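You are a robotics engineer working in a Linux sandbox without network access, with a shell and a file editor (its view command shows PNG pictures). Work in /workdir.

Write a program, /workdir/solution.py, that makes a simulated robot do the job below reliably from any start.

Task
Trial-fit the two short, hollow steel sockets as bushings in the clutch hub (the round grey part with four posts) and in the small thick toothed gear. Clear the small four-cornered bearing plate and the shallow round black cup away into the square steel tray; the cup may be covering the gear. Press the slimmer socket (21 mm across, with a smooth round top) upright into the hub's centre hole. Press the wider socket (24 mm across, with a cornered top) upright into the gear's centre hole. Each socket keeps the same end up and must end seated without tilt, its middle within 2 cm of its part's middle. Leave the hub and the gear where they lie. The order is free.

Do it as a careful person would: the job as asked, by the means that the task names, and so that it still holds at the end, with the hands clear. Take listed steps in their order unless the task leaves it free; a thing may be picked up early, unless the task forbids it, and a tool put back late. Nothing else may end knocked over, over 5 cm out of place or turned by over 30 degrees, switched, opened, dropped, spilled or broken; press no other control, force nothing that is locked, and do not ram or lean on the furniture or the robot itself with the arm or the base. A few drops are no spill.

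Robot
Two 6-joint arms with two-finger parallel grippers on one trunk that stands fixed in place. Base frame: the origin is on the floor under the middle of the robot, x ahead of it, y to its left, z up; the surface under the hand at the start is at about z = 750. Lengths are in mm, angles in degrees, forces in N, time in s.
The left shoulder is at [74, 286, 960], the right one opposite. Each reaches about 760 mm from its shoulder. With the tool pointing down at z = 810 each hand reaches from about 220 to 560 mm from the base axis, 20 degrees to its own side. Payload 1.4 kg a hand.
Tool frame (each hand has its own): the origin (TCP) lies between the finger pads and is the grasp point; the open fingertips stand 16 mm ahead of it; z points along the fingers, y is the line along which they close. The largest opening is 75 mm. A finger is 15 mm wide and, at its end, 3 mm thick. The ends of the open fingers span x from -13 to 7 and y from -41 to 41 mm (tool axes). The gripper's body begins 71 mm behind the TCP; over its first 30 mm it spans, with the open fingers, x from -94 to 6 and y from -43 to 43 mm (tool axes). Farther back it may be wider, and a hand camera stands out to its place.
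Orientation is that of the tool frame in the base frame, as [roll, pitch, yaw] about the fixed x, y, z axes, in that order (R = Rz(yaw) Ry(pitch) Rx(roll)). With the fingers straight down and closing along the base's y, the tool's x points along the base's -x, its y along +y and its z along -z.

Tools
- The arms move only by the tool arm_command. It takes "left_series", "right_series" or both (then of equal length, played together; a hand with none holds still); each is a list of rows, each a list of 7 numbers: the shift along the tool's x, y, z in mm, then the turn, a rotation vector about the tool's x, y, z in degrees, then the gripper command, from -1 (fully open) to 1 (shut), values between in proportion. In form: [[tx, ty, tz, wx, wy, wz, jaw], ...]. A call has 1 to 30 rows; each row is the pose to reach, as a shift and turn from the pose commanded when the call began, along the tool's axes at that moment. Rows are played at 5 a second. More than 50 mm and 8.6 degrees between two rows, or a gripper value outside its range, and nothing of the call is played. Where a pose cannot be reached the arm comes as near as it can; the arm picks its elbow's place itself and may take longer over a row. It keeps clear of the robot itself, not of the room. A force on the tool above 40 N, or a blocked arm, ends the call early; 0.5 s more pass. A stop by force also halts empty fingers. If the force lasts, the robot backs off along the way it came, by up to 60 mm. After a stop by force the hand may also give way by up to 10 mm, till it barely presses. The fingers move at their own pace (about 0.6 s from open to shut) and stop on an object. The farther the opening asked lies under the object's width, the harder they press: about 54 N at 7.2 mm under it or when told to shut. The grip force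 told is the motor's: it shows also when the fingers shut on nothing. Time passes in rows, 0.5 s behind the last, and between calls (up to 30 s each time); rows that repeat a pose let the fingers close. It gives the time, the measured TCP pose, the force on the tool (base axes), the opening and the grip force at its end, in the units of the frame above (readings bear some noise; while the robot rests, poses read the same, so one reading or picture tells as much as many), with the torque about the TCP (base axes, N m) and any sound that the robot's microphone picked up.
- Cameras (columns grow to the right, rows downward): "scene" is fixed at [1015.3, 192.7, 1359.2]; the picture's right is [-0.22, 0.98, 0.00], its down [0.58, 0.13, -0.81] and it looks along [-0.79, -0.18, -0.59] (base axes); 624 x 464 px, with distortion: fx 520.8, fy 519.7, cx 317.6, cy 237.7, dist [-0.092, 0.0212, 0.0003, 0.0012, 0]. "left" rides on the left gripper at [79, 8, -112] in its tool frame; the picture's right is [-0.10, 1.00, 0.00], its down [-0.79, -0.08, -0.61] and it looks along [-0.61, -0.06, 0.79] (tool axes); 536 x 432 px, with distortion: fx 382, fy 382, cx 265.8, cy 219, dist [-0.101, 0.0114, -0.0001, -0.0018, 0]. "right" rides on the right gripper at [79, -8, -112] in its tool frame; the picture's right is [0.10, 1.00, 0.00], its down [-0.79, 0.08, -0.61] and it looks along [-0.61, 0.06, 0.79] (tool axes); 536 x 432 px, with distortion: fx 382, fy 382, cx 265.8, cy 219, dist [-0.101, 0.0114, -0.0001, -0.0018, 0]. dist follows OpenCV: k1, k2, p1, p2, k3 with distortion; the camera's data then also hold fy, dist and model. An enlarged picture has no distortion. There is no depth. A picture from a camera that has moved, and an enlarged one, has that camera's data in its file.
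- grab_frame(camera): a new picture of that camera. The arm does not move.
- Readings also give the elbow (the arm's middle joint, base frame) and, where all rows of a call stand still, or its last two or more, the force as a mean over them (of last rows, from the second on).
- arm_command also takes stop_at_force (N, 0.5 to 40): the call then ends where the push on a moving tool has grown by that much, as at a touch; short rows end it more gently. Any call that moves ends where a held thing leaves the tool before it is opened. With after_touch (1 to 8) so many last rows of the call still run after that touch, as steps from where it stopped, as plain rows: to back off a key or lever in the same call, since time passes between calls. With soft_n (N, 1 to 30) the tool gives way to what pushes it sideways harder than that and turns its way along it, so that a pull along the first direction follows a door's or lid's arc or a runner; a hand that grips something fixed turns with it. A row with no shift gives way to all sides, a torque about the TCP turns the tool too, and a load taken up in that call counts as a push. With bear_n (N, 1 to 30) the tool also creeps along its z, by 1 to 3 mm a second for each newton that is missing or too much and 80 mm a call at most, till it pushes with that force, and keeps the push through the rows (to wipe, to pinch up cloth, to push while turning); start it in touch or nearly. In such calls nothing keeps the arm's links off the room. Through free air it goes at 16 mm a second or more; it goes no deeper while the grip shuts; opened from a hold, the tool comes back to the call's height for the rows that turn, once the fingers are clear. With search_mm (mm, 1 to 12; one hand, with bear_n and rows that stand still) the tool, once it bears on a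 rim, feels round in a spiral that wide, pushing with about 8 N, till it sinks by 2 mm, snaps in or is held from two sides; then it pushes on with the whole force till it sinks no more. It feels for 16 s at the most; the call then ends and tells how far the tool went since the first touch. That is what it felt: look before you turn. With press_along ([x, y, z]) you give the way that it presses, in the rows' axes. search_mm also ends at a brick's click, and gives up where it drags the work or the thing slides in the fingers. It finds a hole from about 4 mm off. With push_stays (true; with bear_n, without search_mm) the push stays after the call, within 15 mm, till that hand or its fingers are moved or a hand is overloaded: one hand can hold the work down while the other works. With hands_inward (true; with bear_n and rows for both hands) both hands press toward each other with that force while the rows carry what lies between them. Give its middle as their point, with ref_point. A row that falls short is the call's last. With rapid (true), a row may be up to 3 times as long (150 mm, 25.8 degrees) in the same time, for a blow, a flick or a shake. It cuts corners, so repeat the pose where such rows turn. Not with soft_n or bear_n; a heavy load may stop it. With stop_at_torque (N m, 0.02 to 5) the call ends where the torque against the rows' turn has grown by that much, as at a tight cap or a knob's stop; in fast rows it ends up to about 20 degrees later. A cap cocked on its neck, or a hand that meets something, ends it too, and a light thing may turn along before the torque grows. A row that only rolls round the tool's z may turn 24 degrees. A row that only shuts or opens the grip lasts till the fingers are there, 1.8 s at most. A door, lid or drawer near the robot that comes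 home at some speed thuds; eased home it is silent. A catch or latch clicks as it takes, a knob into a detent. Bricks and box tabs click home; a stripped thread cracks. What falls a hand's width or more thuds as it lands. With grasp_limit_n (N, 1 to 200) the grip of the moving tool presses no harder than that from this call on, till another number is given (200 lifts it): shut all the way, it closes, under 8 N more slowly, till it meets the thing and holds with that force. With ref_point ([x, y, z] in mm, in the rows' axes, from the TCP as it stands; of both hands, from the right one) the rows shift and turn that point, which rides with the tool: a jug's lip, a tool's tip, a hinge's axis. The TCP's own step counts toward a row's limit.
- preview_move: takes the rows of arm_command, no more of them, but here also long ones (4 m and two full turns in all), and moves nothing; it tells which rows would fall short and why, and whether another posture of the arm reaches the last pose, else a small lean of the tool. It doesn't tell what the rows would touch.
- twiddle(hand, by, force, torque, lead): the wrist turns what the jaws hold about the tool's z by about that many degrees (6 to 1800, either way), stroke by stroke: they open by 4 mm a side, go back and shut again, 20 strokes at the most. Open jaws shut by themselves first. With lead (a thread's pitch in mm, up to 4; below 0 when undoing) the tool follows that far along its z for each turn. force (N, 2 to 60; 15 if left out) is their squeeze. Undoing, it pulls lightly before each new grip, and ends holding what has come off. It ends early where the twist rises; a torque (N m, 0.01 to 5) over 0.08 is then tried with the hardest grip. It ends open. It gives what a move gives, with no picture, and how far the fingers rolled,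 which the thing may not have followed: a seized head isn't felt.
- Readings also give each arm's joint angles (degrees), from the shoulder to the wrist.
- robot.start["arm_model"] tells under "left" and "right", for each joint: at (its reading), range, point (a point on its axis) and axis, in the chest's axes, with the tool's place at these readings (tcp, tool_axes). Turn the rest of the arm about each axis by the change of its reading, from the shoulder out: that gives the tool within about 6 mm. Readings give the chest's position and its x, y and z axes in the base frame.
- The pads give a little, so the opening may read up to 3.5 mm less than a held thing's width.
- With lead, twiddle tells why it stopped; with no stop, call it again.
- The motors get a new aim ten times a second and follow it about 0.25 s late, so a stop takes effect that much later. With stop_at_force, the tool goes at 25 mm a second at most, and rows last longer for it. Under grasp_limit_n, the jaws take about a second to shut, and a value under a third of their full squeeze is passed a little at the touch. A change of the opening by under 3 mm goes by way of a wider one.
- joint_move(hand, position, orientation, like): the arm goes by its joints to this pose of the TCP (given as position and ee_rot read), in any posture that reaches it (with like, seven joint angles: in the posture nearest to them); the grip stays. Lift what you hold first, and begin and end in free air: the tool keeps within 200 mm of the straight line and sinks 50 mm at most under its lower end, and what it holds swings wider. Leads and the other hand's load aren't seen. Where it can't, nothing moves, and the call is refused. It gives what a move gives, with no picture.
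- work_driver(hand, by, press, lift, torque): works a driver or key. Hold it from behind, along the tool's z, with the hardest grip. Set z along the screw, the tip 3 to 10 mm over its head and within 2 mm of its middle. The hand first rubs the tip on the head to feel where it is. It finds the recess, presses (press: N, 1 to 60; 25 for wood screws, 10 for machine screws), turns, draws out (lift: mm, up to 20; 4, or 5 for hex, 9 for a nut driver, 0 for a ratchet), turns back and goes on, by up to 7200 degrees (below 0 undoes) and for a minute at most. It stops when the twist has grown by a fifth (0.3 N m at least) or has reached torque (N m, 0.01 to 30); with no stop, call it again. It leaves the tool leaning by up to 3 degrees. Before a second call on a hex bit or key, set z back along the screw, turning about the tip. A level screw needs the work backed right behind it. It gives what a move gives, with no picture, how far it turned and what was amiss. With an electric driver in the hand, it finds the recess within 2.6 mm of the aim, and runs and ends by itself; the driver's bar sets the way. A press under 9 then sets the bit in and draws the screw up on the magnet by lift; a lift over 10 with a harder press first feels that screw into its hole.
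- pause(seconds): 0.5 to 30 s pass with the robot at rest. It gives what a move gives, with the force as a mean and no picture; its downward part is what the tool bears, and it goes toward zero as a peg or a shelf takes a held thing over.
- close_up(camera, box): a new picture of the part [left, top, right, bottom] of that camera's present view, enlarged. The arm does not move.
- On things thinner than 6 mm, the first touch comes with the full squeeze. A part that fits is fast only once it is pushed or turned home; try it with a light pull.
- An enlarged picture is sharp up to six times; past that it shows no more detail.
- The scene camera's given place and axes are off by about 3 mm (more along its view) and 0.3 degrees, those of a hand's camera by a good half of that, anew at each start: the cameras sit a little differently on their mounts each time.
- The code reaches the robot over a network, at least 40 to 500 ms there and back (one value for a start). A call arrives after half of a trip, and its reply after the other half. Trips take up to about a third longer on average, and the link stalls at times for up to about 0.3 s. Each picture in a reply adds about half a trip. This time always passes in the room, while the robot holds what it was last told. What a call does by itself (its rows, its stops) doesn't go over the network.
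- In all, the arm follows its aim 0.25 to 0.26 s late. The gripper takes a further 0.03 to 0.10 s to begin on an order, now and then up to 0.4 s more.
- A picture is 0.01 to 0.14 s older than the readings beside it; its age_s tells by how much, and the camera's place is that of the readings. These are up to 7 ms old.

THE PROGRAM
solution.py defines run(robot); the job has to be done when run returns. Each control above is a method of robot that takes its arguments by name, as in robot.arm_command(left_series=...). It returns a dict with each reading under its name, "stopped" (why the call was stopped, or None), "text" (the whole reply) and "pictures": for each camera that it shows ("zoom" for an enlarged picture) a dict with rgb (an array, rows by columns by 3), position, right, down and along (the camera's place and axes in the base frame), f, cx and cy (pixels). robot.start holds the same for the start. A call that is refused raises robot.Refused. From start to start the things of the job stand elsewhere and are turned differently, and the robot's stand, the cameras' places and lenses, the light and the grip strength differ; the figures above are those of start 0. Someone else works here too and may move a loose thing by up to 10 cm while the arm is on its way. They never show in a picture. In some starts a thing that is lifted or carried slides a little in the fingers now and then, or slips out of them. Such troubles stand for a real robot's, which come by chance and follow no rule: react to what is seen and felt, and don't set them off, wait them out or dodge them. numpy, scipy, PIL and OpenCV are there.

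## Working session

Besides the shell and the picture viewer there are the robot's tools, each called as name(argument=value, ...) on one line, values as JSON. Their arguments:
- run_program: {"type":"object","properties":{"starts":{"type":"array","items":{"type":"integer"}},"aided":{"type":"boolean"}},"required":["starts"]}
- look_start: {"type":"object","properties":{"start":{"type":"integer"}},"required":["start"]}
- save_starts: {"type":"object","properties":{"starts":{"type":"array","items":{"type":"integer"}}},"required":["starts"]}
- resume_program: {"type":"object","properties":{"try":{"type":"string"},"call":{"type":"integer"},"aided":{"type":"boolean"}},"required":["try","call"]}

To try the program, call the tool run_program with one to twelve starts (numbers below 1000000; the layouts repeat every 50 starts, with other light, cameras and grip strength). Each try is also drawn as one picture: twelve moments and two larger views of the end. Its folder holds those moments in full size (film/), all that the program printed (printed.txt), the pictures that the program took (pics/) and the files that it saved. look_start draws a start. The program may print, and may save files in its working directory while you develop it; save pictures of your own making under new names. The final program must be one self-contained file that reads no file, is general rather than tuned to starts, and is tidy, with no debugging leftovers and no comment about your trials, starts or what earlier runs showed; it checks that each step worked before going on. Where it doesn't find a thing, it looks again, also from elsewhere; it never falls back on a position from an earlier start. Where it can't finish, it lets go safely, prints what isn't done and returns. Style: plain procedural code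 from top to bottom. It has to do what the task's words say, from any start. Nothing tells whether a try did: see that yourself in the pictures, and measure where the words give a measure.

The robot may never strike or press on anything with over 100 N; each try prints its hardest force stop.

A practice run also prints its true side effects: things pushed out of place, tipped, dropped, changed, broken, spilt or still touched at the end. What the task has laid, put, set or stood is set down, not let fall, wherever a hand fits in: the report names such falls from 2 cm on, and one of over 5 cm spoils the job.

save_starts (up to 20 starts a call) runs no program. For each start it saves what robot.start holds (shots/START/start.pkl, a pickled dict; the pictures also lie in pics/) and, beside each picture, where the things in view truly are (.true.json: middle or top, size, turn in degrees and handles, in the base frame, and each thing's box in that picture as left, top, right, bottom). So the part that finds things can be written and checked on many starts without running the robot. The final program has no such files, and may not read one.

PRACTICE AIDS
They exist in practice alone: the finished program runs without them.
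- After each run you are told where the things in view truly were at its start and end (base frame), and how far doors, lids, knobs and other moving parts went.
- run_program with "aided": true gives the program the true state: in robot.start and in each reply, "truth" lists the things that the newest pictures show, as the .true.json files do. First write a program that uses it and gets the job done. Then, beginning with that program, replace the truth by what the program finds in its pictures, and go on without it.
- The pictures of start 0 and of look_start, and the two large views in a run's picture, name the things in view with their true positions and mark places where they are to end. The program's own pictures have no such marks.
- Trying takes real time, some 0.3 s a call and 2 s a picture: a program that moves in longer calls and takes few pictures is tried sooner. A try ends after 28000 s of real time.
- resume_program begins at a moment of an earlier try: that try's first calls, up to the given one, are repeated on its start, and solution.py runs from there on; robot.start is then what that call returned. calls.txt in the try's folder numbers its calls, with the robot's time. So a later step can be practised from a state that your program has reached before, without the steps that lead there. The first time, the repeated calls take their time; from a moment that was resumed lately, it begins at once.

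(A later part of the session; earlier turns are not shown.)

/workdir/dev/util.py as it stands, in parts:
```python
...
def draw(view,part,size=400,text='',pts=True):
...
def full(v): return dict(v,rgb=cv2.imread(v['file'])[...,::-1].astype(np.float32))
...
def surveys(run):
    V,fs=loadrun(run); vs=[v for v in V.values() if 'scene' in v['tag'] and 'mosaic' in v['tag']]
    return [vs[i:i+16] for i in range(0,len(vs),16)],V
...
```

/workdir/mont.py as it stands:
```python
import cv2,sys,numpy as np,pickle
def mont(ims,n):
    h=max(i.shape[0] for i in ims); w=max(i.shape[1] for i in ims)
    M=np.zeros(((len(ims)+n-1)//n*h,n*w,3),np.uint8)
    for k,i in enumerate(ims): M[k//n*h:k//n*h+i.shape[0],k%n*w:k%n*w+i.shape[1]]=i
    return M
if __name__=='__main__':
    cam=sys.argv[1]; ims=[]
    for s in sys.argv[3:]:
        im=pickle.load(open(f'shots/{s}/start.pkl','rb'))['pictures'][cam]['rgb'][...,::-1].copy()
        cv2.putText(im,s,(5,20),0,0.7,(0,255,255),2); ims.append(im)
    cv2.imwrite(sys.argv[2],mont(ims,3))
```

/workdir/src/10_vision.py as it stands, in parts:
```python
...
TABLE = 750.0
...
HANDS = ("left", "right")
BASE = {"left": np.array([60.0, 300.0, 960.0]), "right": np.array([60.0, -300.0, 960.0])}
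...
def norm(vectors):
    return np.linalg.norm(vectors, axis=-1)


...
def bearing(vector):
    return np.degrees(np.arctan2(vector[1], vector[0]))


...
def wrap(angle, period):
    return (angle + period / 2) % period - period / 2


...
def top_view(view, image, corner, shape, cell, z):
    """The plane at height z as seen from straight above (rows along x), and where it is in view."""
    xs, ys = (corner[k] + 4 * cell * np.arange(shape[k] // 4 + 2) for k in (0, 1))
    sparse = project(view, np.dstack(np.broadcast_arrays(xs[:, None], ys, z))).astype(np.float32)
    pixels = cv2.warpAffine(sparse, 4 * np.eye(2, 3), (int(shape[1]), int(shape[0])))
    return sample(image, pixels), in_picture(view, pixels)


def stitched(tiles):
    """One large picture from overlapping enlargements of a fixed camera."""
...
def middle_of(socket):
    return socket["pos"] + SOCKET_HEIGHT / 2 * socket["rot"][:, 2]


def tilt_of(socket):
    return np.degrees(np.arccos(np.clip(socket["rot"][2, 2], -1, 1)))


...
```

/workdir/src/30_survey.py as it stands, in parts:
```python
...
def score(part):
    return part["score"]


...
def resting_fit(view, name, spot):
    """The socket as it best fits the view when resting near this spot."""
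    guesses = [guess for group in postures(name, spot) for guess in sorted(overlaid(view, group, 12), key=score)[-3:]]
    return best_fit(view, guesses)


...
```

```bash
cd /workdir && cat src/40_plan.py src/50_handle.py
```

```text
# ---------------------------------------------------------------- choosing hands and grips

GRIP_LEVEL = {"cup": 5.5, "plate": 5.5, "slim": 11.0, "wide": 10.0}
PRESS_LEVEL = 19.0
GRIP_WIDTH = {"cup": 55.0, "plate": 30.0, "slim": 17.0, "wide": 20.0}
OPENING = {"cup": 75.0, "plate": 46.0, "slim": 40.0, "wide": 42.0}
HOOK_TILT, SCAN = 6.0, 26.0
BEAM_EDGE = np.array([166.0, 866.0])


def clearance(job, points, without=()):
    """The least distance from these points to the known things on the bench and the beam that bears the arms."""
    least = (points[:, ::2] - BEAM_EDGE).max(1).min()
    for name, part in job["parts"].items():
        if name not in without:
            local = (points - part["pos"]) @ part["rot"]
            if name == "tray":
                solids = [(abs(abs(local[:, :2]).max(1) - 82) - 4, 40)]
            else:
                solids = [(norm(local[:, :2]) - radius, top) for radius, top in SOLIDS[name]]
            least = min(least, *(np.maximum(beside, local[:, 2] - top).min() for beside, top in solids))
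    return least


def shortfall(value, least, enough):
    return np.inf if value < least else (max(enough - value, 0) / (enough - least)) ** 2


def awkwardness(job, hand, pose, shape, touching):
    """A cost for how near a pose comes to the joints' ends, the bench, other things and grips that failed."""
    joints = joints_for(job, hand, pose)
    cost = 2 * shortfall(np.minimum(joints - JOINT_LOW, JOINT_HIGH - joints).min(), 4, 28)
    if cost < np.inf:
        fingers, body = (placed(pose, points) for points in shape)
        cost += shortfall(clearance(job, fingers, touching), 2, 12)
        cost += shortfall(min(clearance(job, body), body[:, 2].min() - TABLE), 6, 25)
        cost += shortfall(clearance(job, placed(pose_of(hand, joints), shape[1]), job["parts"]), 3, 10)
        cost += 0.5 * sum(norm(pose["pos"] - grip["pos"]) < 12 and norm(pose["rot"] - grip["rot"]).max() < 0.25
                          for grip in job[hand]["failed"])
    return cost


def grip_pose(name, foot, heading, lean, level=None):
    """The tool's pose when it holds a part that stands at foot, with the fingertips at that level above it."""
    rot = attitude(heading, lean)
    corner = foot + turn([0, 0, heading]) @ [-7.5 * np.cos(np.radians(2 * lean)), 0, level or GRIP_LEVEL[name]]
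    return {"pos": corner - rot @ [7, 0, TIP], "rot": rot}


def squared_up(part, heading):
    """The nearest heading at which the fingers meet a socket's flats."""
    return heading + wrap(yaw_of(part) - heading, 60) * (part["kind"] in SOCKETS)


def tray_spots(job, name):
    """Places on the tray's floor with their costs: clear of what lies there, and leaving room for the next thing."""
    tray, radius = job["parts"]["tray"], SOLIDS[name][0][0]
    spots = []
    for local in [np.array([x, y, TRAY_FLOOR]) for x in (-36, 0, 36) for y in (-36, 0, 36) if x or y]:
        spot = placed(tray, local)
        room = clearance(job, spot[None] - 50 * UP, [name]) - radius
        spots.append((shortfall(room, 6, 14) * 0.3 + 0.3 * (0 in local), spot))
    return [entry for entry in spots if entry[0] < np.inf]


def best_delivery(job, hand, name, lean):
    """Cost, place and heading for leaving a part that is held with this lean."""
    shape = gripper_points(GRIP_WIDTH[name] + 10)
    if name in SOCKETS:
        spots = [(0, job["parts"][HOST[name]]["pos"] + MOUTH[name] * UP)]
        swings = [(0, 0), (-SCAN, -HOOK_TILT), (SCAN, -HOOK_TILT)]
    else:
        spots, swings = tray_spots(job, name), [(0, 0)]
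    options = [(np.inf, None, None)]
    for cost, spot in spots:
        for aside in (0, -15, 15, -30, 30):
            heading = bearing(spot - BASE[hand]) + aside
            worst = max(awkwardness(job, hand, grip_pose(name, spot, heading + twist, lean + tilt), shape,
                                    [name, HOST.get(name)]) for twist, tilt in swings)
            options.append((cost + worst + (aside / 60) ** 2, spot, heading))
    return min(options, key=first)


def grip_level(job, name):
    return PRESS_LEVEL if name in SOCKETS and depth_of(job, name) > 2 else GRIP_LEVEL[name]


def opening(job, name):
    """How wide the fingers go round a part; there is little room round a socket that stands in its part."""
    return GRIP_WIDTH[name] + 10 if name in SOCKETS and depth_of(job, name) > -3 else OPENING[name]


def best_plan(job, name, hands=HANDS):
    """The hand, lean and heading that suit both picking a part up and leaving it, or None."""
    part, shape = job["parts"][name], gripper_points(opening(job, name))
    under = [other for other, thing in job["parts"].items() if norm((thing["pos"] - part["pos"])[:2]) < 20]
    plans = [(np.inf, None)]
    for hand in hands:
        ahead = bearing(part["pos"] - BASE[hand])
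        headings = {round(squared_up(part, ahead + aside), 1) for aside in range(-60, 61, 12)}
        for lean in range(0, 49, 3):
            cost, heading = min((awkwardness(job, hand, grip_pose(name, part["pos"], heading, lean, grip_level(job, name)), shape, under)
                                 + ((heading - ahead) / 90) ** 2, heading) for heading in headings)
            cost += ((lean - 13) / 30) ** 2
            if cost < min(plans, key=first)[0]:
                plans.append((cost + best_delivery(job, hand, name, lean)[0], (hand, heading, lean)))
    log('  plan', name, min(plans, key=first))
    return min(plans, key=first)[1]


# ---------------------------------------------------------------- picking up, carrying and setting down

def hover(job, hand, pose):
    """Bring an empty hand over a pose from high above, and find out where it truly is."""
    swing_to(job, hand, joints_for(job, hand, pose)[0])
    look(job, hand)
    reach_out(job, hand, shifted(pose, 70 * UP))
    return look(job, hand)


def approach(job, name):
    """Bring a hand's open fingers just above a part. Gives the hand, heading and lean, or None if none reaches."""
    hands, foot, level = list(HANDS), job["parts"][name]["pos"], grip_level(job, name)
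    while plan := best_plan(job, name, hands):
        hand = plan[0]
        hover(job, hand, grip_pose(name, foot, *plan[1:], level))
        if plan := best_plan(job, name, [hand]):
            job[hand]["gap"] = opening(job, name)
            view = settle(job, hand, shifted(grip_pose(name, foot, *plan[1:], level), 30 * UP), 2.5)
            sighted(job, hand, view, name, anew=True)
            return plan
        hands.remove(hand)
        park(job, hand)
    return None


def shut_on(job, hand, name):
    gap = job[hand]["gap"]
    set_gap(job, hand, 0)
    if abs(gap_of(job, hand) - GRIP_WIDTH[name]) > 3.5:
        set_gap(job, hand, gap)
        raise RuntimeError(f"the fingers have missed the {name}")
    look(job, hand)


def pick_up(job, name, hand, heading, lean):
    """Close the fingers on a part. Gives the heading of the grip."""
    part = job["parts"][name]
    heading = squared_up(part, heading)
    pose = grip_pose(name, part["pos"], heading, lean, grip_level(job, name))
    view = settle(job, hand, pose, 1.5)
    if not arrived(job, hand, pose, 2.3):
        job[hand]["failed"].append(pose)
        raise RuntimeError(f"the fingers did not get round the {name}")
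    if norm(sighted(job, hand, view, name)["pos"] - part["pos"]) > 4:
        raise RuntimeError(f"the {name} has moved")
    shut_on(job, hand, name)
    job[hand]["origin"] = (part["pos"], heading)
    held = relative(true_pose(job, hand), standing(name, job["parts"].pop(name)["pos"], heading))
    job[hand]["held"] = dict(held, pos=held["pos"] * [1, 0, 1])
    return heading


def holding_pose(job, hand, foot, heading, tilt=0.0):
    """The tool's pose at which the held part stands at foot, upright or tilted so that its far edge is low."""
    held = job[hand]["held"]
    rot = turn([0, 0, heading]) @ turn([0, tilt, 0]) @ held["rot"].T
    return {"pos": foot - rot @ held["pos"], "rot": rot}


def carry(job, hand, goal):
    """Take the held part to above the goal, no higher than the things on the way call for. Gives the last view."""
    held, start = job[hand]["held"], true_pose(job, hand)
    start, goal = (shifted(pose, (TABLE - compose(pose, held)["pos"][2]) * UP) for pose in (start, goal))
    change = np.r_[goal["pos"] - start["pos"], turn_vector(goal["rot"] @ start["rot"].T)]
    points = np.vstack([*gripper_points(gap_of(job, hand)), placed(held, ring(SOLIDS[held["kind"]][0][0] + 4, 0)[::4, :3])])
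    swept = np.vstack([placed(nudged(start, change * share), points) for share in np.linspace(0, 1, 30)])
    height = next((h for h in range(19, 250, 3) if clearance(job, swept + h * UP) > 8), 250)
    settle(job, hand, shifted(start, height * UP), 3)
    legs = int(norm(change[:3]) / 110) + 1
    for leg in range(1, legs + 1):
        straight(job, hand, shifted(nudged(start, change * leg / legs), height * UP), 12)
        view = look(job, hand)
    return view


def release(job, hand, widening):
    """Stop pushing, open the fingers and note where the part has been left."""
    straight(job, hand, true_pose(job, hand), push=NO_FORCE)
    part = compose(true_pose(job, hand), job[hand].pop("held"))
    job["parts"][part["kind"]] = part
    set_gap(job, hand, gap_of(job, hand) + widening)


def set_down(job, hand, pose):
    settle(job, hand, shifted(pose, 7 * UP), 2)
    straight(job, hand, shifted(pose, -UP), 2, push=-3 * UP)
    release(job, hand, 11)


def check_tray(job, view):
    place = job["parts"]["tray"]["pos"]
    views = [view, close_up(job, job["scene"], place, 230)]
    found = [tray for view in views for tray in candidates(view, "tray", place - 120, place + 120, 1)]
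    log('  check_tray', [(t['pos'] - place, round(t['match'], 2)) for t in found])
    if not any(norm(tray["pos"] - place) < 9 for tray in found):
        raise RuntimeError("the tray is not where it was")


def drag_pose(hand, foot, lean, roll):
    """The tool's pose with the edge of its shut fingers on the plate's boss; on its side the hand reaches farthest."""
    heading = bearing(foot - BASE[hand])
    rot = attitude(heading, lean) @ turn([0, 0, roll])
    return {"pos": foot + turn([0, 0, heading]) @ [-6, 0, 12] - rot @ [0, -3 * np.sign(roll), TIP], "rot": rot}


def draw_plate_nearer(job):
    """Slide a plate that lies too far out for a grip towards the arm that serves the tray."""
    foot, shape = job["parts"]["plate"]["pos"], gripper_points(0)
    home = min(BASE.values(), key=lambda base: norm(base - job["parts"]["tray"]["pos"]))
    room = min(clearance(job, foot[None] - 50 * UP, ["plate"]) - 0.5, 40)
    shifts = [turn([0, 0, angle]) @ [length, 0, 0] for angle in range(0, 360, 10) for length in (30, 50, 70)]
    shift = min((s for s in shifts if clearance(job, np.linspace(foot, foot + s, 12) - 50 * UP, ["plate"]) > room),
                key=lambda s: norm(foot + s - home), default=np.zeros(3))
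    cost, hand, lean, roll = min(
        (max(awkwardness(job, hand, drag_pose(hand, place, lean, roll), shape, ["plate"]) for place in (foot, foot + shift))
         + (lean / 60) ** 2, hand, lean, roll) for hand in HANDS for lean in range(15, 58, 3) for roll in (-90, 90))
    log('  drag', cost, hand, lean, roll, shift)
    if cost == np.inf:
        raise RuntimeError("the plate is out of reach")
    hover(job, hand, drag_pose(hand, foot, lean, roll))
    job[hand]["gap"] = 0
    view = settle(job, hand, shifted(drag_pose(hand, foot, lean, roll), 15 * UP), 2)
    foot = sighted(job, hand, view, "plate")["pos"]
    settle(job, hand, shifted(drag_pose(hand, foot, lean, roll), 3 * UP), 1.5)
    for share in np.linspace(0, 1, 5):
        straight(job, hand, drag_pose(hand, foot + share * shift, lean, roll), 3, push=-5 * UP + 3 * unit(share * shift))
        look(job, hand)
    straight(job, hand, shifted(true_pose(job, hand), 5 * UP), push=NO_FORCE)
    job["parts"]["plate"] = shifted(job["parts"]["plate"], shift)


def clear_away(job, name):
    plan = approach(job, name)
    if not plan and name == "plate":
        return draw_plate_nearer(job)
    if not plan:
        raise RuntimeError(f"no hand reaches both the {name} and the tray")
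    hand, _, lean = plan
    pick_up(job, name, *plan)
    _, spot, heading = best_delivery(job, hand, name, lean)
    if spot is None:
        raise RuntimeError("the tray is out of reach")
    pose = holding_pose(job, hand, spot, heading)
    check_tray(job, carry(job, hand, pose))
    set_down(job, hand, pose)
```

```bash
cd /workdir && cat src/60_press.py src/70_run.py dev/hook.py; cat show.sh dev/ed.py; ls dev; ls runs | tail -30
```

```text
# ---------------------------------------------------------------- pressing a socket in

ENTRY_FORCE = {"wide": 15.0, "slim": 19.0}
SEAT_FORCE = {"wide": 19.0, "slim": 24.0}
TWIST_STEP = 5.0
SPLINE_FROM_POST, SPLINE_PITCH = 12.6, 15.0


def foot_of(job, hand):
    return placed(true_pose(job, hand), job[hand]["held"]["pos"])


def in_step(job, name, heading):
    """The nearest heading at which the held socket can mesh with the hub's splines."""
    if name == "slim":
        return heading + wrap(yaw_of(job["parts"]["hub"]) + SPLINE_FROM_POST - heading, SPLINE_PITCH)
    return heading


def rock(job, hand, heading, tilt, force, swings):
    """Bear on the socket where it is, twisting it to and fro. Gives its foot's place from the hole's mouth."""
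    name, foot, frame = job[hand]["held"]["kind"], foot_of(job, hand), turn([0, 0, heading])
    aside = ((foot - mouth_of(job, name)) @ frame)[1]
    poses = [holding_pose(job, hand, foot, heading + twist, tilt) for twist in [0] + [3, 4, 0, -3, -4, 0] * swings]
    straight(job, hand, poses[0], push=force * frame @ [0.1, np.clip(-0.05 * aside, -0.1, 0.1), -1], then=poses[1:])
    view = look(job, hand)
    host = fitted([view], fitted([view], job["parts"][HOST[name]]))
    job["parts"][HOST[name]] = host if score(host) > 0.65 else sighted(job, hand, view, HOST[name])
    off = (foot_of(job, hand) - mouth_of(job, name)) @ frame
    log('  ROCK hd %.0f t%.0f' % (heading, tilt), off, 'ph %.0f' % (heading - in_step(job, name, heading)), 'Fz', job['reading'][hand + '_ft_force'][2], rel(name))
    return off


def is_cocked(off):
    """Whether the hand has run on beyond the hole, as when the socket hangs on its rim and swings in the fingers."""
    return off[0] > 2.8 and off[2] > -8 or norm(off[:2]) > 6


def land(job, hand, name, heading):
    """Set the tilted socket down just short of its hole, so that its low edge dips into it."""
    mouth = mouth_of(job, name)
    pose = holding_pose(job, hand, mouth + turn([0, 0, heading]) @ [-2.5, 0, 0], heading, HOOK_TILT)
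    settle(job, hand, shifted(pose, 5 * UP), 1.3)
    for below in (2, 4, 6):
        straight(job, hand, shifted(pose, -below * UP), 2, push=NO_FORCE)
        if foot_of(job, hand)[2] < mouth[2] + 0.5:
            break
    log('  LAND', below, (foot_of(job, hand) - mouth) @ turn([0, 0, heading]))


def twist_in(job, hand, name, headings):
    """Press the low edge against the hole's wall and turn on through the headings till the socket sinks.

    Gives the heading at which it did, or None."""
    rim, yaw = -1.0, yaw_of(job["parts"][HOST[name]])
    for heading in headings:
        off = rock(job, hand, heading, HOOK_TILT, ENTRY_FORCE[name], 1)
        rim = max(rim, off[2])
        turned = abs(wrap(yaw_of(job["parts"][HOST[name]]) - yaw, 90))
        if not is_cocked(off) and (off[2] < rim - 0.9 or turned > 3):
            heading = in_step(job, name, heading)
            off = rock(job, hand, heading, HOOK_TILT / 3, ENTRY_FORCE[name], int(off[2] > rim - 5))
        if is_cocked(off):
            break
        if off[2] < rim - 3.2 or turned > 9:
            return heading
    return None


def grip_higher(job, hand, name, heading):
    """Shift the fingers to the top of a socket that has entered its hole."""
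    release(job, hand, 8)
    socket = standing(name, sight_in_hole(job, hand, look(job, hand), name)["pos"], heading)
    lean = np.degrees(np.arccos(-true_pose(job, hand)["rot"][2, 2])) + HOOK_TILT / 3
    settle(job, hand, grip_pose(name, socket["pos"], heading, lean, PRESS_LEVEL), 1.5)
    shut_on(job, hand, name)
    job[hand]["held"] = relative(true_pose(job, hand), socket)
    del job["parts"][name]
    log('  REGRIP', job[hand]['held']['pos'], gap_of(job, hand), rel(name))


def push_home(job, hand, name, heading):
    """Stand the socket upright and press it down till it sinks no more. Gives its depth."""
    depth = 0.0
    for count in range(12):
        off = rock(job, hand, heading, 0, SEAT_FORCE[name], 2)
        progress, depth = -off[2] - depth, -off[2]
        if is_cocked(off):
            return 0.0
        if progress < 0.8 and (depth > SEAT_DEPTH - 2 or count > 3):
            break
    return depth


def lift_off(job, hand, name):
    """Raise the hand a little from the socket's part. If the part comes along, set it down again and give False."""
    straight(job, hand, true_pose(job, hand), push=NO_FORCE)
    look(job, hand)
    down, host = true_pose(job, hand), job["parts"][HOST[name]]
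    view = settle(job, hand, shifted(down, 11 * UP), 3)
    guesses = [host, compose(true_pose(job, hand), relative(down, host))]
    for _ in range(3):
        guesses = [fitted([view], guess, [5, 5, 5, 2, 2, 5]) for guess in guesses]
    stayed = max(guesses, key=score)["pos"][2] < TABLE + 2.5
    log('  LIFT', stayed, [(g['pos'] - host['pos'], round(score(g), 2)) for g in guesses])
    if not stayed:
        straight(job, hand, down, 2, push=-2 * UP)
    return stayed


def leave_socket(job, hand, name):
    """Let go of a socket in its hole without taking its part along, and see how deep it stands."""
    release(job, hand, 6)
    for twist in (10, -20, 10):
        if lift_off(job, hand, name):
            break
        set_gap(job, hand, gap_of(job, hand))
        straight(job, hand, nudged(true_pose(job, hand), np.array([0, 0, 0, 0, 0, twist])), push=-6 * UP)
    settle(job, hand, shifted(true_pose(job, hand), 12 * UP), 3)
    set_gap(job, hand, OPENING[name])
    sight_in_hole(job, hand, look(job, hand), name)


def press_in(job, name):
    plan = approach(job, name)
    if not plan:
        raise RuntimeError(f"no hand reaches both the {name} socket and the {HOST[name]}")
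    hand, heading, lean = plan
    entered = depth_of(job, name) > 2
    heading = pick_up(job, name, *plan)
    if entered and (push_home(job, hand, name, heading) > 8 or not lift_off(job, hand, name)):
        return leave_socket(job, hand, name)
    _, spot, middle = best_delivery(job, hand, name, lean)
    if spot is None:
        raise RuntimeError(f"the {HOST[name]} is out of reach")
    view = carry(job, hand, holding_pose(job, hand, spot, middle))
    for way in (1, -1, 1, -1):
        sight_load(job, hand, view)
        sighted(job, hand, view, HOST[name])
        headings = middle + wrap(in_step(job, name, middle) - middle, TWIST_STEP) + way * TWIST_STEP * np.r_[-4, -4:5]
        land(job, hand, name, headings[0])
        heading = twist_in(job, hand, name, headings)
        if heading is not None:
            grip_higher(job, hand, name, heading)
        if heading is not None and push_home(job, hand, name, heading) > 8 or not lift_off(job, hand, name):
            return leave_socket(job, hand, name)
        view = look(job, hand)
    raise RuntimeError(f"the {name} socket did not go in")


# ---------------------------------------------------------------- the job

ORDER = ("cup", "plate", "wide", "slim")
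MOST_TRIES = 7


def is_done(job, name):
    return depth_of(job, name) > SEAT_DEPTH - 2 if name in SOCKETS else in_tray(job, name)


def put_back(job, hand):
    """Set down what the hand holds where it came from. A socket that sticks in its hole stays there."""
    name = job[hand]["held"]["kind"]
    if name in SOCKETS and norm(foot_of(job, hand) - mouth_of(job, name) + 8 * UP) < 14 and not lift_off(job, hand, name):
        return leave_socket(job, hand, name)
    straight(job, hand, true_pose(job, hand), push=NO_FORCE)
    pose = holding_pose(job, hand, *job[hand]["origin"])
    carry(job, hand, pose)
    set_down(job, hand, pose)


def let_go(job, hand):
    """Put back what the hand still holds, and take the hand out of the way."""
    for _ in range(3):
        try:
            if "held" in job[hand] and gap_of(job, hand) > 5:
                put_back(job, hand)
            job[hand].pop("held", None)
            park(job, hand)
            return
        except (RuntimeError, job["robot"].Refused) as trouble:
            log('TROUBLE in let_go', trouble)
            print("While letting go:", trouble)


def run(robot):
    job = {"robot": robot, "reading": robot.start, "parts": {}, "notes": []}
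    for hand in HANDS:
        job[hand] = {"shift": np.zeros(3), "twist": np.eye(3), "lead": np.zeros(6), "strain": np.zeros(6),
                     "force": NO_FORCE, "gap": FULL_GAP, "failed": []}
        measure_mount(job, hand)
        let_go(job, hand)
    tries = dict.fromkeys(ORDER, 0)
    while True:
        survey(job)
        undone = [name for name in ORDER if not is_done(job, name)]
        ready = [name for name in undone if tries[name] < MOST_TRIES and {name, HOST.get(name, "tray")} <= set(job["parts"])]
        if not ready:
            break
        name = ready[0]
        tries[name] += 1
        log('STEP', name)
        try:
            (press_in if name in SOCKETS else clear_away)(job, name)
        except (RuntimeError, robot.Refused) as trouble:
            log('TROUBLE', trouble)
            print("Starting over:", trouble)
        for hand in HANDS:
            let_go(job, hand)
    print("Not done: " + ", ".join(undone) if undone else "All done.")

# ======== development hooks
import pickle,time,sys
np.set_printoptions(precision=1,suppress=True,linewidth=200)
LOG=open('log.txt','w')
def log(*a): print(*a,file=LOG,flush=True)
NAMES={'clutch lifter plate':'plate','steel soaking tray':'tray','socket21':'slim','socket24':'wide','clutch hub':'hub','oil spinner cup':'cup','primary drive gear':'gear','low round stool':'stool'}
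TR={}; CF=open('calls.pkl','wb')
def rel(n):
    if n not in TR or HOST[n] not in TR: return ''
    return 'true %s H%d yaw %d tilt %d'%(np.subtract(TR[n]['centre'],TR[HOST[n]]['centre']).astype(int),TR[HOST[n]]['yaw'],wrap(TR[n]['yaw']-TR[HOST[n]]['yaw'],45),TR[n]['tilt'])
def note_truth(r):
    for t in r.get('truth') or []:
        n=t['name']
        if n=='socket': n+=str(int(t['size'][0]))
        if n in NAMES:
            n=NAMES[n]; k=lambda t:(t['centre'],t['yaw'],t['tilt'])
            if n not in TR or k(TR[n])!=k(t): log('      TRUE',n,*k(t),t['foot_top_z'])
            TR[n]=t
class Spy:
    def __init__(s,robot): s.r=robot; s.start=robot.start; s.Refused=robot.Refused; s.n=0; s.pic=0; note_truth(s.start)
    def __getattr__(s,name):
        def f(**kw):
            r=getattr(s.r,name)(**kw); s.n+=1
            if r.get('pictures'): s.pic+=1
            if name=='arm_command':
                h='left' if 'left_series' in kw else 'right'; o={k:v for k,v in kw.items() if 'series' not in k}
                ex={k:v for k,v in r.items() if not k.startswith(('left_','right_','chest')) and 'joints allow' not in k and k not in('text','truth','pictures','clock') and v is not None}
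                log('    #%d t%.0f'%(s.n,r['clock']),h[0],len(kw[h+'_series']),r[h+'_position'],'F',r[h+'_ft_force'],'gap',r[h+'_finger_gap'],r[h+'_gripper_force'],o or '','EXTRA' if ex else '',ex or '')
            if name=='arm_command': pickle.dump((s.n,kw,{k:v for k,v in r.items() if k not in('text','truth','pictures')}),CF); CF.flush()
            note_truth(r); r.pop('truth',None)
            return r
        return f
VF=open('views.pkl','wb')
def keep(job,v,tag):
    pickle.dump(dict({k:v[k] for k in('pos','rot','f','c','dist')},pic=job['robot'].pic,tag=tag,truth=dict(TR),sure=v.get('sure'),
        gaps={h:gap_of(job,h) for h in HANDS},held={h:job[h].get('held') for h in HANDS if h in job},
        tools={h:true_pose(job,h) for h in HANDS if h in job},parts={k:dict(p) for k,p in job['parts'].items() if p}),VF); VF.flush()
_look=look
def look(job,hand,*a):
    v=_look(job,hand,*a); p=true_pose(job,hand); keep(job,v,'look '+hand)
    log('    look pic',job['robot'].pic,hand[0],v.get('agreeing'),'tool',p['pos'],Rotation.from_matrix(p['rot']@DOWN).as_euler('ZYX',degrees=True),'shift',job[hand]['shift'],turn_vector(job[hand]['twist']))
    return v
_enlarged=enlarged
def enlarged(job,view,box):
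    f=sys._getframe(1); names=[]
    while f and len(names)<4: names.append(f.f_code.co_name); f=f.f_back
    v=_enlarged(job,view,box); keep(job,v,'zoom '+view['camera']+' '+' '.join(names))
    if 'mosaic' not in names: log('    zoom pic',job['robot'].pic,view['camera'])
    return v
_run=run
def run(robot):
    t=time.time(); robot=Spy(robot)
    try: _run(robot)
    except Exception as e:
        import traceback; log(traceback.format_exc()); print("CRASH",repr(e))
    finally: print('real %.0f s, cpu %.0f, calls %d, pics %d'%(time.time()-t,time.process_time(),robot.n,robot.pic))
#!/bin/bash
# show.sh run step [pattern]
awk '/^STEP/{p=($2=="'$2'")} p' /workdir/runs/$1/log.txt | grep -E "${3:-^(STEP|TROUBLE|  LAND|  LIFT|  REGRIP|  ROCK|  load)}" | cut -c1-140 | sed 's/  */ /g; s/\[ /[/g; s/ ROCK hd//; s/ true//; s/array//g; s/tilt /t/g'
def sub(f,a,b):
    f='/workdir/'+f; s=open(f).read(); assert s.count(a)==1,(f,a,s.count(a)); open(f,'w').write(s.replace(a,b))
def between(f,a,b,new):
    f='/workdir/'+f; s=open(f).read(); i=s.index(a); j=s.index(b,i) if b else len(s); open(f,'w').write(s[:i]+new+s[j:])
a1.py
a2.py
a3.py
a4.py
aided.py
b1.py
b2.py
b3.py
b4.py
b5.py
b6.py
b7.py
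base.py
base0.py
c1.py
c2.py
c3.py
c4.py
c5.py
c6.py
c7.py
c8.py
c9.py
d1.py
d2.py
d3.py
d4.py
ed.py
exp1.py
exp10.py
exp11.py
exp2.py
exp3.py
exp4.py
exp5.py
exp6.py
exp7.py
exp8.py
exp9.py
expb.py
hook.py
kin2.py
plan_test.py
util.py
vis0.py
029_start22
029_start24
029_start26
029_start29
030_start0
030_start19
030_start22
030_start29
030_start30
030_start32
030_start33
030_start34
030_start35
030_start36
030_start37
030_start38
031_start0
031_start10
031_start15
031_start17
031_start2
031_start24
031_start29
031_start7
032_start10
032_start15
032_start17
032_start24
032_start29
032_start7
```

```bash
cd /workdir && cat dev/base.py dev/util.py dev/d3.py dev/d4.py dev/exp11.py
```

```text
import os,sys
os.chdir('/workdir'); sys.path.insert(0,'/workdir')
import glob as _g
for _f in sorted(_g.glob('src/*.py'))+['dev/util.py']: exec(compile(open(_f).read(),_f,'exec'))
import pickle,json,time,sys,glob,os
from mont import mont
np.set_printoptions(precision=2,suppress=True,linewidth=200)
NAMES={'clutch lifter plate':'plate','steel soaking tray':'tray','socket21':'slim','socket24':'wide','clutch hub':'hub','oil spinner cup':'cup','primary drive gear':'gear','low round stool':'stool'}
def truth(tr):
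    T={}
    for t in tr:
        n=t['name']
        if n=='socket': n+=str(int(t['size'][0]))
        if n in NAMES: T[NAMES[n]]=t
    return T
def loadpic(f):
    f=f.replace('.png',''); p=json.load(open(f+'.json')); p['rgb']=cv2.imread(f+'.png')[...,::-1]; return view_of(p)
def draw(view,part,size=400,text='',pts=True):
    P,_=outline(view,part); px=project(view,P); c=(px.max(0)+px.min(0))/2; h=(px.max(0)-px.min(0)).max()*0.7+5
    s=size/2/h; M=np.array([[s,0,size/2-c[0]*s],[0,s,size/2-c[1]*s]])
    im=cv2.warpAffine(view['rgb'],M,(size,size),flags=cv2.INTER_CUBIC)
    im=np.ascontiguousarray((255*(im.clip(0,255)/255)**0.7).astype(np.uint8)[...,::-1])
    if pts:
        for p in (px-c)*s+size/2: cv2.circle(im,tuple(np.round(p*8).astype(int)),6,(0,255,0),-1,cv2.LINE_AA,3)
    cv2.putText(im,text,(3,14),0,0.45,(0,255,255),1)
    return im
def loadrun(run):
    run=f'/workdir/runs/{run}'; fs=[f for f in sorted(glob.glob(run+'/pics/*.png'),key=lambda f:int(os.path.basename(f).split('_')[0])) if not os.path.basename(f).startswith('000')]
    f=open(run+'/views.pkl','rb'); V={}
    while 1:
        try: v=pickle.load(f)
        except EOFError: break
        v['file']=fs[v['pic']-1]; V[v['pic']]=v
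    return V,fs
def full(v): return dict(v,rgb=cv2.imread(v['file'])[...,::-1].astype(np.float32))
def loadcalls(run):
    f=open(f'/workdir/runs/{run}'+'/calls.pkl','rb'); C=[]
    while 1:
        try: C.append(pickle.load(f))
        except EOFError: return C
def calibrate(kind,fn,p0,scenes,free=[3,3,0,0,0,5],rounds=3,step=0.1):
    """scenes: list of (views, part). coordinate search on mean edge strength."""
    p=np.array(p0,float)
    def val(p):
        t=0
        for views,part in scenes:
            for v in views:
                _,_,_,ac,pw,_=edge_profiles(v,dict(part,edges=fn(p)),np.zeros(1)); t+=(ac/(pw+0.05**2)).mean()
        return t/sum(len(v) for v,_ in scenes)
    for r in range(rounds):
        scenes[:]=[(v,fitted(v,dict(q,edges=fn(p)),free)) for v,q in scenes]
        for i in range(len(p)):
            c=[p+np.eye(len(p))[i]*d*step for d in range(-8,9)]; p=max(c,key=val)
        print(p,round(val(p),3),np.array([q['score'] for _,q in scenes]))
    return p
def log(*a): pass
def fakejob(v):
    job={'parts':v['parts'],'reading':{}}
    for h in v['tools']:
        job[h]={'shift':np.zeros(3),'twist':np.eye(3)}
        if v['held'][h]: job[h]['held']=v['held'][h]
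        job['reading'].update({h+'_position':v['tools'][h]['pos'],h+'_ee_rot':Rotation.from_matrix(v['tools'][h]['rot']).as_euler('xyz',degrees=True),h+'_finger_gap':v['gaps'][h]})
    return job
def crop(v,p,r,size=230):
    im=cv2.imread(v['file']); c=project(v,np.array(p,float)); s=size/2/(r*v['f'][0]/norm(np.array(p)-v['pos']))
    return (255*(cv2.warpAffine(im,np.array([[s,0,size/2-c[0]*s],[0,s,size/2-c[1]*s]]),(size,size),flags=cv2.INTER_CUBIC)/255)**0.7).astype(np.uint8)
def surveys(run):
    V,fs=loadrun(run); vs=[v for v in V.values() if 'scene' in v['tag'] and 'mosaic' in v['tag']]
    return [vs[i:i+16] for i in range(0,len(vs),16)],V
def true_in_scene(v,name):
    P=v['parts']; TR=v['truth']; N=[n for n in('hub','tray','gear','cup','plate') if n in P and n in TR]
    M=cv2.estimateAffinePartial2D(np.array([TR[n]['centre'][:2] for n in N]),np.array([P[n]['pos'][:2] for n in N]),method=cv2.RANSAC,ransacReprojThreshold=4)[0]
    return np.r_[M@np.r_[TR[name]['centre'][:2],1],TR[name]['centre'][2]]
def latest_runs(pat='02[1-9]'):
    R={}
    for r in sorted(glob.glob(f'/workdir/runs/{pat}_*')): R[int(r.split('start')[1])]=os.path.basename(r)
    return [R[k] for k in sorted(R)]
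exec(open('/workdir/dev/base.py').read())
GT={(10,'wide'):(451.3,-324.1,-142),(10,'slim'):(356.1,-54.6,88),(15,'wide'):(439.4,-321.5,93),(15,'slim'):(373.5,10.3,-82),(17,'wide'):(440.3,-213.7,-81),(17,'slim'):(360.2,44.2,-76),(24,'wide'):(417.8,-331.7,89.5),(24,'slim'):(335.3,-18.2,153),(29,'slim'):(399.9,38.8,68)}
D=[]
for (s,n),g in GT.items():
    V,fs=loadrun(f'032_start{s}'); W=[]
    for k,v in V.items():
        t=v['tag'].split(); c=np.r_[g[:2],TABLE]
        if t[0]=='zoom' and t[3] in('topple','_run') and v['truth'][n]['tilt']>80:
            w=full(v)
            if in_picture(w,project(w,c),60) and unit(w['pos']-c)[2]>0.2: W.append(w)
    D.append((s,n,g,W))
if __name__=='__main__':
  ims=[]
  for s,n,g,W in D:
    c=np.r_[g[:2],TABLE+FLATS[n]/2]
    F=[fitted(W,fitted(W,posed(n,c,g[2],90,r),[1,1,1,3,3,3]),[1,1,1,3,3,3]) for r in range(0,180,15)]; f=max(F,key=score)
    print(s,n,middle_of(f),Rotation.from_matrix(f['rot']).as_euler('ZYZ',degrees=True),np.array([score(x) for x in F]))
    for w in W:
        e=unit(w['pos']-c)@f['rot'][:,2]
        if e<0.12: ims.append(draw(w,dict(f,sunk=-1),300))
  cv2.imwrite('v/t.png',np.vstack([np.hstack(ims[i:i+5]) for i in (0,5,10)]))
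__name__='x'; exec(open('/workdir/dev/d3.py').read())
bad=0; M=[]
for s,n,g,W in D:
    for w in W:
        c=np.r_[g[0]+3,g[1]-4,TABLE]; F=[]
        for kind in SOCKETS:
            for grp in postures(kind,c):
                O=overlaid(w,grp,12); F+=[fitted([w],max(O[i:i+15],key=score)) for i in range(0,len(O),15)]
        def cls(f):
            if abs(tilt_of(f)-90)>5 or norm(middle_of(f)[:2]-g[:2])>3 or abs(wrap(bearing(f['rot'][:,2])-g[2],180))>10: return 3
            return 2 if abs(wrap(bearing(f['rot'][:,2])-g[2],360))>90 else int(f['kind']!=n)
        S=np.array([max([score(f) for f in F if cls(f)==k],default=0) for k in range(4)]); M.append(np.r_[S[0],S[0]-S[1:],'scene' in w['tag']])
        if (S[0]-S[1:]).min()<0.04: print(s,n,w['tag'].split()[1],S,'along %.2f'%(unit(w['pos']-c)@turn([0,0,g[2]])[:,0]))
M=np.array(M)
for k in (0,1): print(np.percentile(M[M[:,4]==k,:4],[0,50],0))
def best_delivery(*a): return (0,None,None)
def topple(job,name,rng):
    plan=approach(job,name); hand=plan[0]; heading=pick_up(job,name,*plan); foot=job[hand]['origin'][0]; shape=gripper_points(40)
    for _ in range(400):
        a=rng.uniform(0,360); spot=foot+np.r_[rng.uniform(0,70),rng.uniform(-50,50),0]
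        if spot[0]<job['parts']['cup']['pos'][0]-75 or clearance(job,spot[None]-50*UP)<38: continue
        sock={'pos':spot+11*UP,'rot':turn(turn([0,0,a])@[0,50,0])@turn([0,0,bearing(spot-BASE[hand])+rng.uniform(-40,40)])}
        held=job[hand]['held']; rot=sock['rot']@held['rot'].T; pose={'pos':sock['pos']-rot@held['pos'],'rot':rot}
        if awkwardness(job,hand,pose,shape,[name])<2: break
    else: raise RuntimeError('no topple')
    straight(job,hand,shifted(true_pose(job,hand),50*UP)); straight(job,hand,shifted(pose,40*UP)); settle(job,hand,pose,2)
    job[hand].pop('held'); set_gap(job,hand,50)
    for h in (15,40):
        view=settle(job,hand,shifted(pose,h*UP),4); c=np.array(TR[name]['centre']); close_up(job,view,c,32)
    for lean,aside in ((10,-50),(10,50),(40,0)):
        p={'pos':c+45*UP,'rot':attitude(bearing(c-BASE[hand])+aside,lean)}
        if awkwardness(job,hand,p,shape,[name])<9:
            view=settle(job,hand,p,6); close_up(job,view,c,32)
def _run(robot):
    job = {"robot": robot, "reading": robot.start, "parts": {}, "notes": []}
    for hand in HANDS:
        job[hand] = {"shift": np.zeros(3), "twist": np.eye(3), "lead": np.zeros(6), "strain": np.zeros(6), "force": NO_FORCE, "gap": FULL_GAP,"failed":[]}
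        measure_mount(job, hand); let_go(job, hand)
    survey(job); rng=np.random.default_rng(int(abs(job['parts']['hub']['pos'].sum())*100))
    for name in SOCKETS:
        try: topple(job,name,rng)
        except RuntimeError as e: print(e)
        for hand in HANDS: let_go(job,hand)
    survey(job)
    for name in SOCKETS: close_up(job,job['scene'],np.array(TR[name]['centre']),25); print(name,TR[name]['tilt'])
```

```bash
cd /workdir && cat > dev/d5.py <<'E'
__name__='x'; exec(open('/workdir/dev/d3.py').read())
ims=[]; t=time.time(); n_=0
for s,n,g,W in D:
    for w in W:
        c=np.r_[g[0]+3,g[1]-4,TABLE]
        f=resting_fit(w,n,c); n_+=1
        d=middle_of(f)[:2]-g[:2]; a=wrap(bearing(f['rot'][:,2])-g[2],360)
        if abs(tilt_of(f)-90)>5 or norm(d)>2 or abs(a)>6:
            print(s,n,w['tag'].split()[1],d,round(a),round(tilt_of(f)),round(score(f),2))
            ims.append(np.vstack([draw(w,dict(f,sunk=-1),260),draw(w,dict(f,sunk=-1),260,pts=False)]))
print((time.time()-t)/n_,n_)
cv2.imwrite('v/t.png',np.hstack(ims[:6]))
E
python dev/d5.py; cat dev/c1.py dev/b2.py dev/c3.py dev/c7.py
```

```text
10 slim left [-5.95  0.03] -1 90 0.56
15 wide right [-4.02 -0.25] 176 90 0.49
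15 wide scene [2.35 0.23] 2 90 0.64
15 slim right [-5.71 -0.77] -6 90 0.52
15 slim scene [2.78 0.04] -1 90 0.65
24 wide right [-4.07 -0.24] -3 90 0.52
24 slim left [1.09 2.35] 1 90 0.59
29 slim scene [ 3.33 -0.97] 3 90 0.67
0.29160830974578855 50
exec(open('/workdir/dev/base.py').read())
# class discrimination on hand-camera close-ups; in-hole score on empty hosts
def in_hole(view,name,mouth):
    guesses=[{"kind":name,"pos":mouth-depth*UP,"rot":turn([0,0,yaw]),"sunk":SEAT_DEPTH+1} for depth in np.arange(0,15,1.4) for yaw in range(0,60,12)]
    return max((fitted([view],g,[0.3,0.3,3,0,0,5]) for g in guesses),key=score)
out={}
for run in [os.path.basename(r) for r in sorted(glob.glob('runs/02[789]_*'))]:
    V,fs=loadrun(run); ks=sorted(V); seen=set()
    for i,k in enumerate(ks[:-1]):
        v=V[k]
        if 'sighted' not in v['tag']: continue
        h=v['tag'].split()[1]; job=fakejob(v); w=masked(job,h,full(v))
        c=np.array(w['rgb'].shape[1::-1])/2
        cand={n:norm(project(w,p['pos']+SOLIDS[n][-1][1]/2*UP)-c) for n,p in v['parts'].items() if n in SOLIDS}
        name=min(cand,key=cand.get); where=v['tag'].split()[4]
        if name in SOCKETS and v['truth'][name]['foot_top_z'][0]<752 and where in('approach','pick_up'):
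            p=v['parts'][name]['pos']; S=[]
            for kind in (name,SOCKETS[1-SOCKETS.index(name)]):
                S.append(score(best_fit(w,candidates(w,kind,p-10,p+10,3,p[2]))))
            out.setdefault((name,where),[]).append(S)
        if name in('hub','gear') and where=='press_in' and name not in seen:
            seen.add(name); s='slim' if name=='hub' else 'wide'; m=V[ks[i+1]]['parts'][name]['pos']+MOUTH[s]*UP
            f=in_hole(w,s,m); out.setdefault((name,'empty'),[]).append([score(f),m[2]-f['pos'][2]])
for k,a in out.items(): print(k); print(np.array(a).T)
exec(open('/workdir/dev/base.py').read())
for run in sorted(os.path.basename(r) for r in glob.glob('runs/029_*')+glob.glob('runs/028_start2*')+glob.glob('runs/028_start18')):
    V,fs=loadrun(run)
    for k,v in V.items():
        if 'sight_load' not in v['tag']: continue
        h=v['tag'].split()[1]; job=fakejob(v); held=job[h]['held']; name=held['kind']
        a=held['rot'][:,2]; y=unit(np.array([0,1,0])-a*a[1]); held=dict(held,rot=np.c_[np.cross(y,a),y,a])
        socket=compose(true_pose(job,h),held)
        zoom=relative(socket,masked(job,h,full(v),False)); t=time.time()
        A=max((fitted([zoom],dict(held,pos=z*UP,rot=np.eye(3)),[0.05,0.05,3,0,0,3]) for z in range(-8,5)),key=score)
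        G=[dict(held,pos=20*UP+turn([0,p,0])@((z-20)*UP),rot=turn([0,p,0])) for p in range(-12,31,6) for z in range(-8,5,2)]
        fr=[2,0.05,3,0,8,3]
        B=max((fitted([zoom],g,fr) for g in G),key=score); B=fitted([zoom],B,fr)
        tl=lambda F:np.degrees(np.arccos(compose(socket,F)['rot'][2,2]))
        zz=lambda F:placed(compose(socket,F),14*UP)[2]-v['truth'][name]['centre'][2]
        print(run[:3],run[9:],name,'true',v['truth'][name]['tilt'],'| %.2f t%.0f dz%.1f'%(score(A),tl(A),zz(A)),'| %.2f t%.0f dz%.1f x%.1f p%.0f'%(score(B),tl(B),zz(B),B['pos'][0],turn_vector(B['rot'])[1]))
print(time.time()-t)
exec(open('/workdir/dev/base.py').read())
def log(*a):
    global L; L=a
runs=latest_runs()[int(sys.argv[1])::2]
for run in runs:
    S,V=surveys(run); large=stitched([full(v) for v in S[0]])
    Z=[v for v in V.values() if 'search_sockets' in v['tag']][:2]
    if len(Z)<2: continue
    def close_up(job,view,p,r):
        for z in Z:
            z=full(z)
            if in_picture(z,project(z,p),150): return z
        return large
    job={'parts':{k:p for k,p in Z[0]['parts'].items() if k not in SOCKETS},'notes':[]}
    t=time.time(); search_sockets(job,large,large,{})
    res=[(n,round(norm(true_in_scene(Z[0],n)[:2]-job['parts'][n]['pos'][:2]))) if n in job['parts'] else None for n in SOCKETS]
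    tp=[true_in_scene(Z[0],n)[:2] for n in SOCKETS]
    print(run,res,'%.1fs'%(time.time()-t),'true',[float(o[0]) for o in L[1] if min(norm(o[2]-p) for p in tp)<8],'false',*max([o for o in L[1][:-1] if min(norm(o[2]-p) for p in tp)>8],key=first))
exec(open('/workdir/dev/base.py').read())
def in_hole(view,name,mouth,fr):
    guesses=[dict(standing(name,mouth-depth*UP,yaw),sunk=SEAT_DEPTH+1) for depth in (11,12.6,14.2) for yaw in range(0,60,12)]
    return max((fitted([view],g,fr) for g in guesses),key=score)
out={'wide':[],'slim':[]}; ims=[]
for run in [os.path.basename(r) for r in sorted(glob.glob('runs/030_*'))]:
    V,fs=loadrun(run)
    for k,v in V.items():
        if 'close_up sight_in_hole leave_socket' not in v['tag']: continue
        h=v['tag'].split()[1]; job=fakejob(v); w=masked(job,h,full(v)); w0=masked(job,h,full(V[k-1]))
        name=min((n for n in SOCKETS if HOST[n] in v['parts']),key=lambda n:norm(mouth_of(job,n)-v['tools'][h]['pos']))
        m=mouth_of(job,name); host=v['parts'][HOST[name]]; r=[]
        f=in_hole(w,name,m,[0.3,0.3,3,0.5,0.5,5]); r.append(m[2]-f['pos'][2])
        f=in_hole(w,name,m,[0.1,0.1,3,0,0,5]); r.append(m[2]-f['pos'][2])
        cv2.fillConvexPoly(w0['hidden'],cv2.convexHull(project(w0,np.vstack([m+ring(10.5,z)[:,:3] for z in(0,14)])).astype(np.int32)),255)
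        h2=fitted([w0],host); m2=h2['pos']+MOUTH[name]*UP
        f=in_hole(w,name,m2,[0.1,0.1,3,0,0,5]); r.append(m[2]-f['pos'][2])
        f0=in_hole(w0,name,m2,[0.1,0.1,3,0,0,5]); r.append(m[2]-f0['pos'][2])
        out[name].append(r+[score(host),score(h2),np.degrees(np.arccos(unit(w['pos']-m)[2]))])
        if name=='wide' and len(ims)<8: ims+=[draw(w0,h2,380),draw(w,f,380)]
for k,a in out.items(): print(k); print(np.array(a).T)
cv2.imwrite('v/c7.png',np.vstack([np.hstack(ims[:4]),np.hstack(ims[4:8])]))
```

View /workdir/v/t.png

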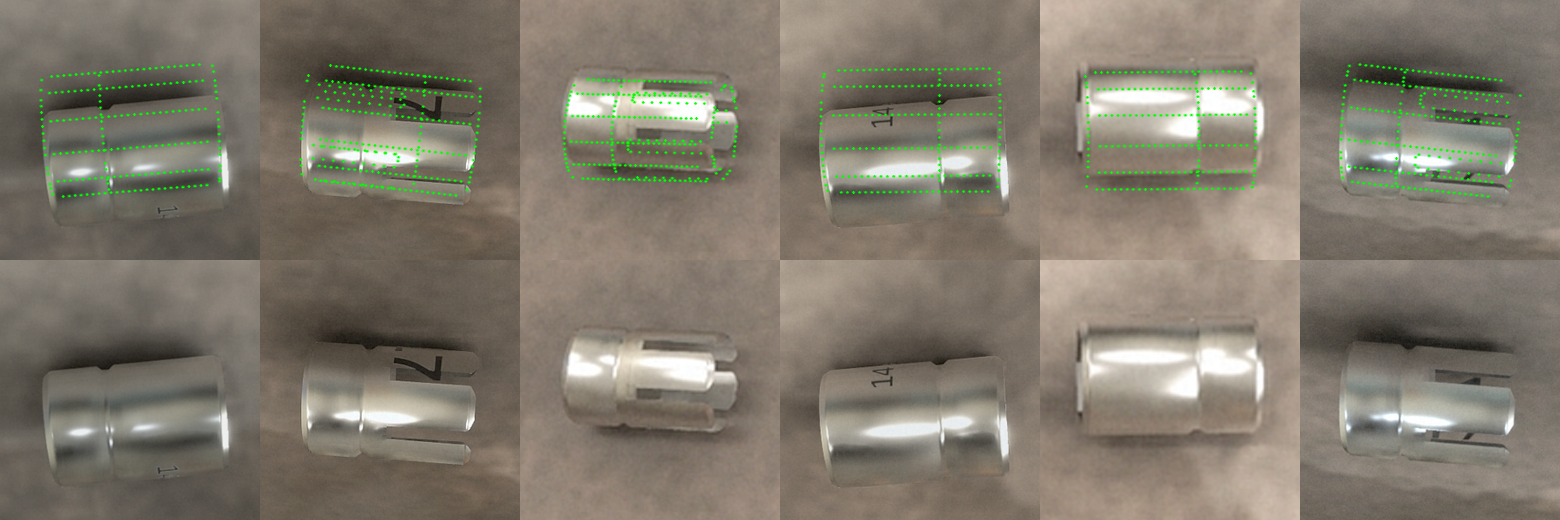

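```bash
cd /workdir && cat dev/plan_test.py; ls shots | tr '\n' ' '; cat > dev/d6.py <<'E'
exec(open('/workdir/dev/base.py').read())
ims=[]
for run in ['030_start0','030_start19','030_start22','030_start29','030_start32','030_start34','030_start36','030_start38']:
    S,V=surveys(run); large=stitched([full(v) for v in S[0]])
    rgb,seen=top_view(large,large['rgb'],np.array([100,-600]),np.array([460,680]),1.6,TABLE)
    im=np.ascontiguousarray((rgb*seen[...,None]).astype(np.uint8)[...,::-1])
    for h in HANDS:
        c=((BASE[h][:2]-[100,-600])/1.6)[::-1].astype(int)
        for r in (300,400,500): cv2.circle(im,tuple(map(int,c)),int(r/1.6),(0,255,0),1)
    ims.append(im)
cv2.imwrite('v/t.png',cv2.resize(np.vstack([np.hstack(ims[i:i+3]) for i in (0,3)]),None,fx=0.8,fy=0.8,interpolation=cv2.INTER_AREA))
E
python dev/d6.py
```

```text
exec(open('/workdir/dev/base.py').read())
def layout(s):
    T={}
    for c in ['scene','left','right']: T.update(truth(json.load(open(f'shots/{s}/pics/000_{c}.true.json'))['things']))
    job={'parts':{n:dict(kind=n,pos=np.r_[t['centre'][:2],t['foot_top_z'][0]],rot=turn([0,0,t['yaw']+45*(n=='plate')])) for n,t in T.items()}}
    for h in HANDS: job[h]={'shift':np.zeros(3),'twist':np.eye(3),'failed':[]}
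    return job
if __name__=='__main__':
  for s in map(int,sys.argv[1:]):
    job=layout(s); out='%2d'%s; t=time.time()
    for n in('cup','plate','wide','slim'):
        p=best_plan(job,n)
        if p:
            h,hd,l=p; q=joints_of(h,grip_pose(n,job['parts'][n]['pos'],hd,l)); c2,spot,h2=best_delivery(job,h,n,l); q2=joints_of(h,grip_pose(n,spot,h2,l))
            out+=' | %s %s l%2d a%3d e%3d/%3d c%.1f'%(n,h[0],l,hd-bearing(job['parts'][n]['pos']-BASE[h]),q[2],q2[2],c2); job['parts'][n]['pos']=spot-14*UP*(n in SOCKETS)
        else: out+=' | %s NONE L%.0f R%.0f          '%(n,*[norm((job['parts'][n]['pos']-BASE[h])[:2]) for h in HANDS])
    print(out,'%.0fs'%(time.time()-t))
0 1 10 11 12 13 14 15 16 17 18 19 2 20 21 22 23 24 25 26 27 28 29 3 30 31 32 33 34 35 36 37 38 39 4 5 6 7 8 9 
```

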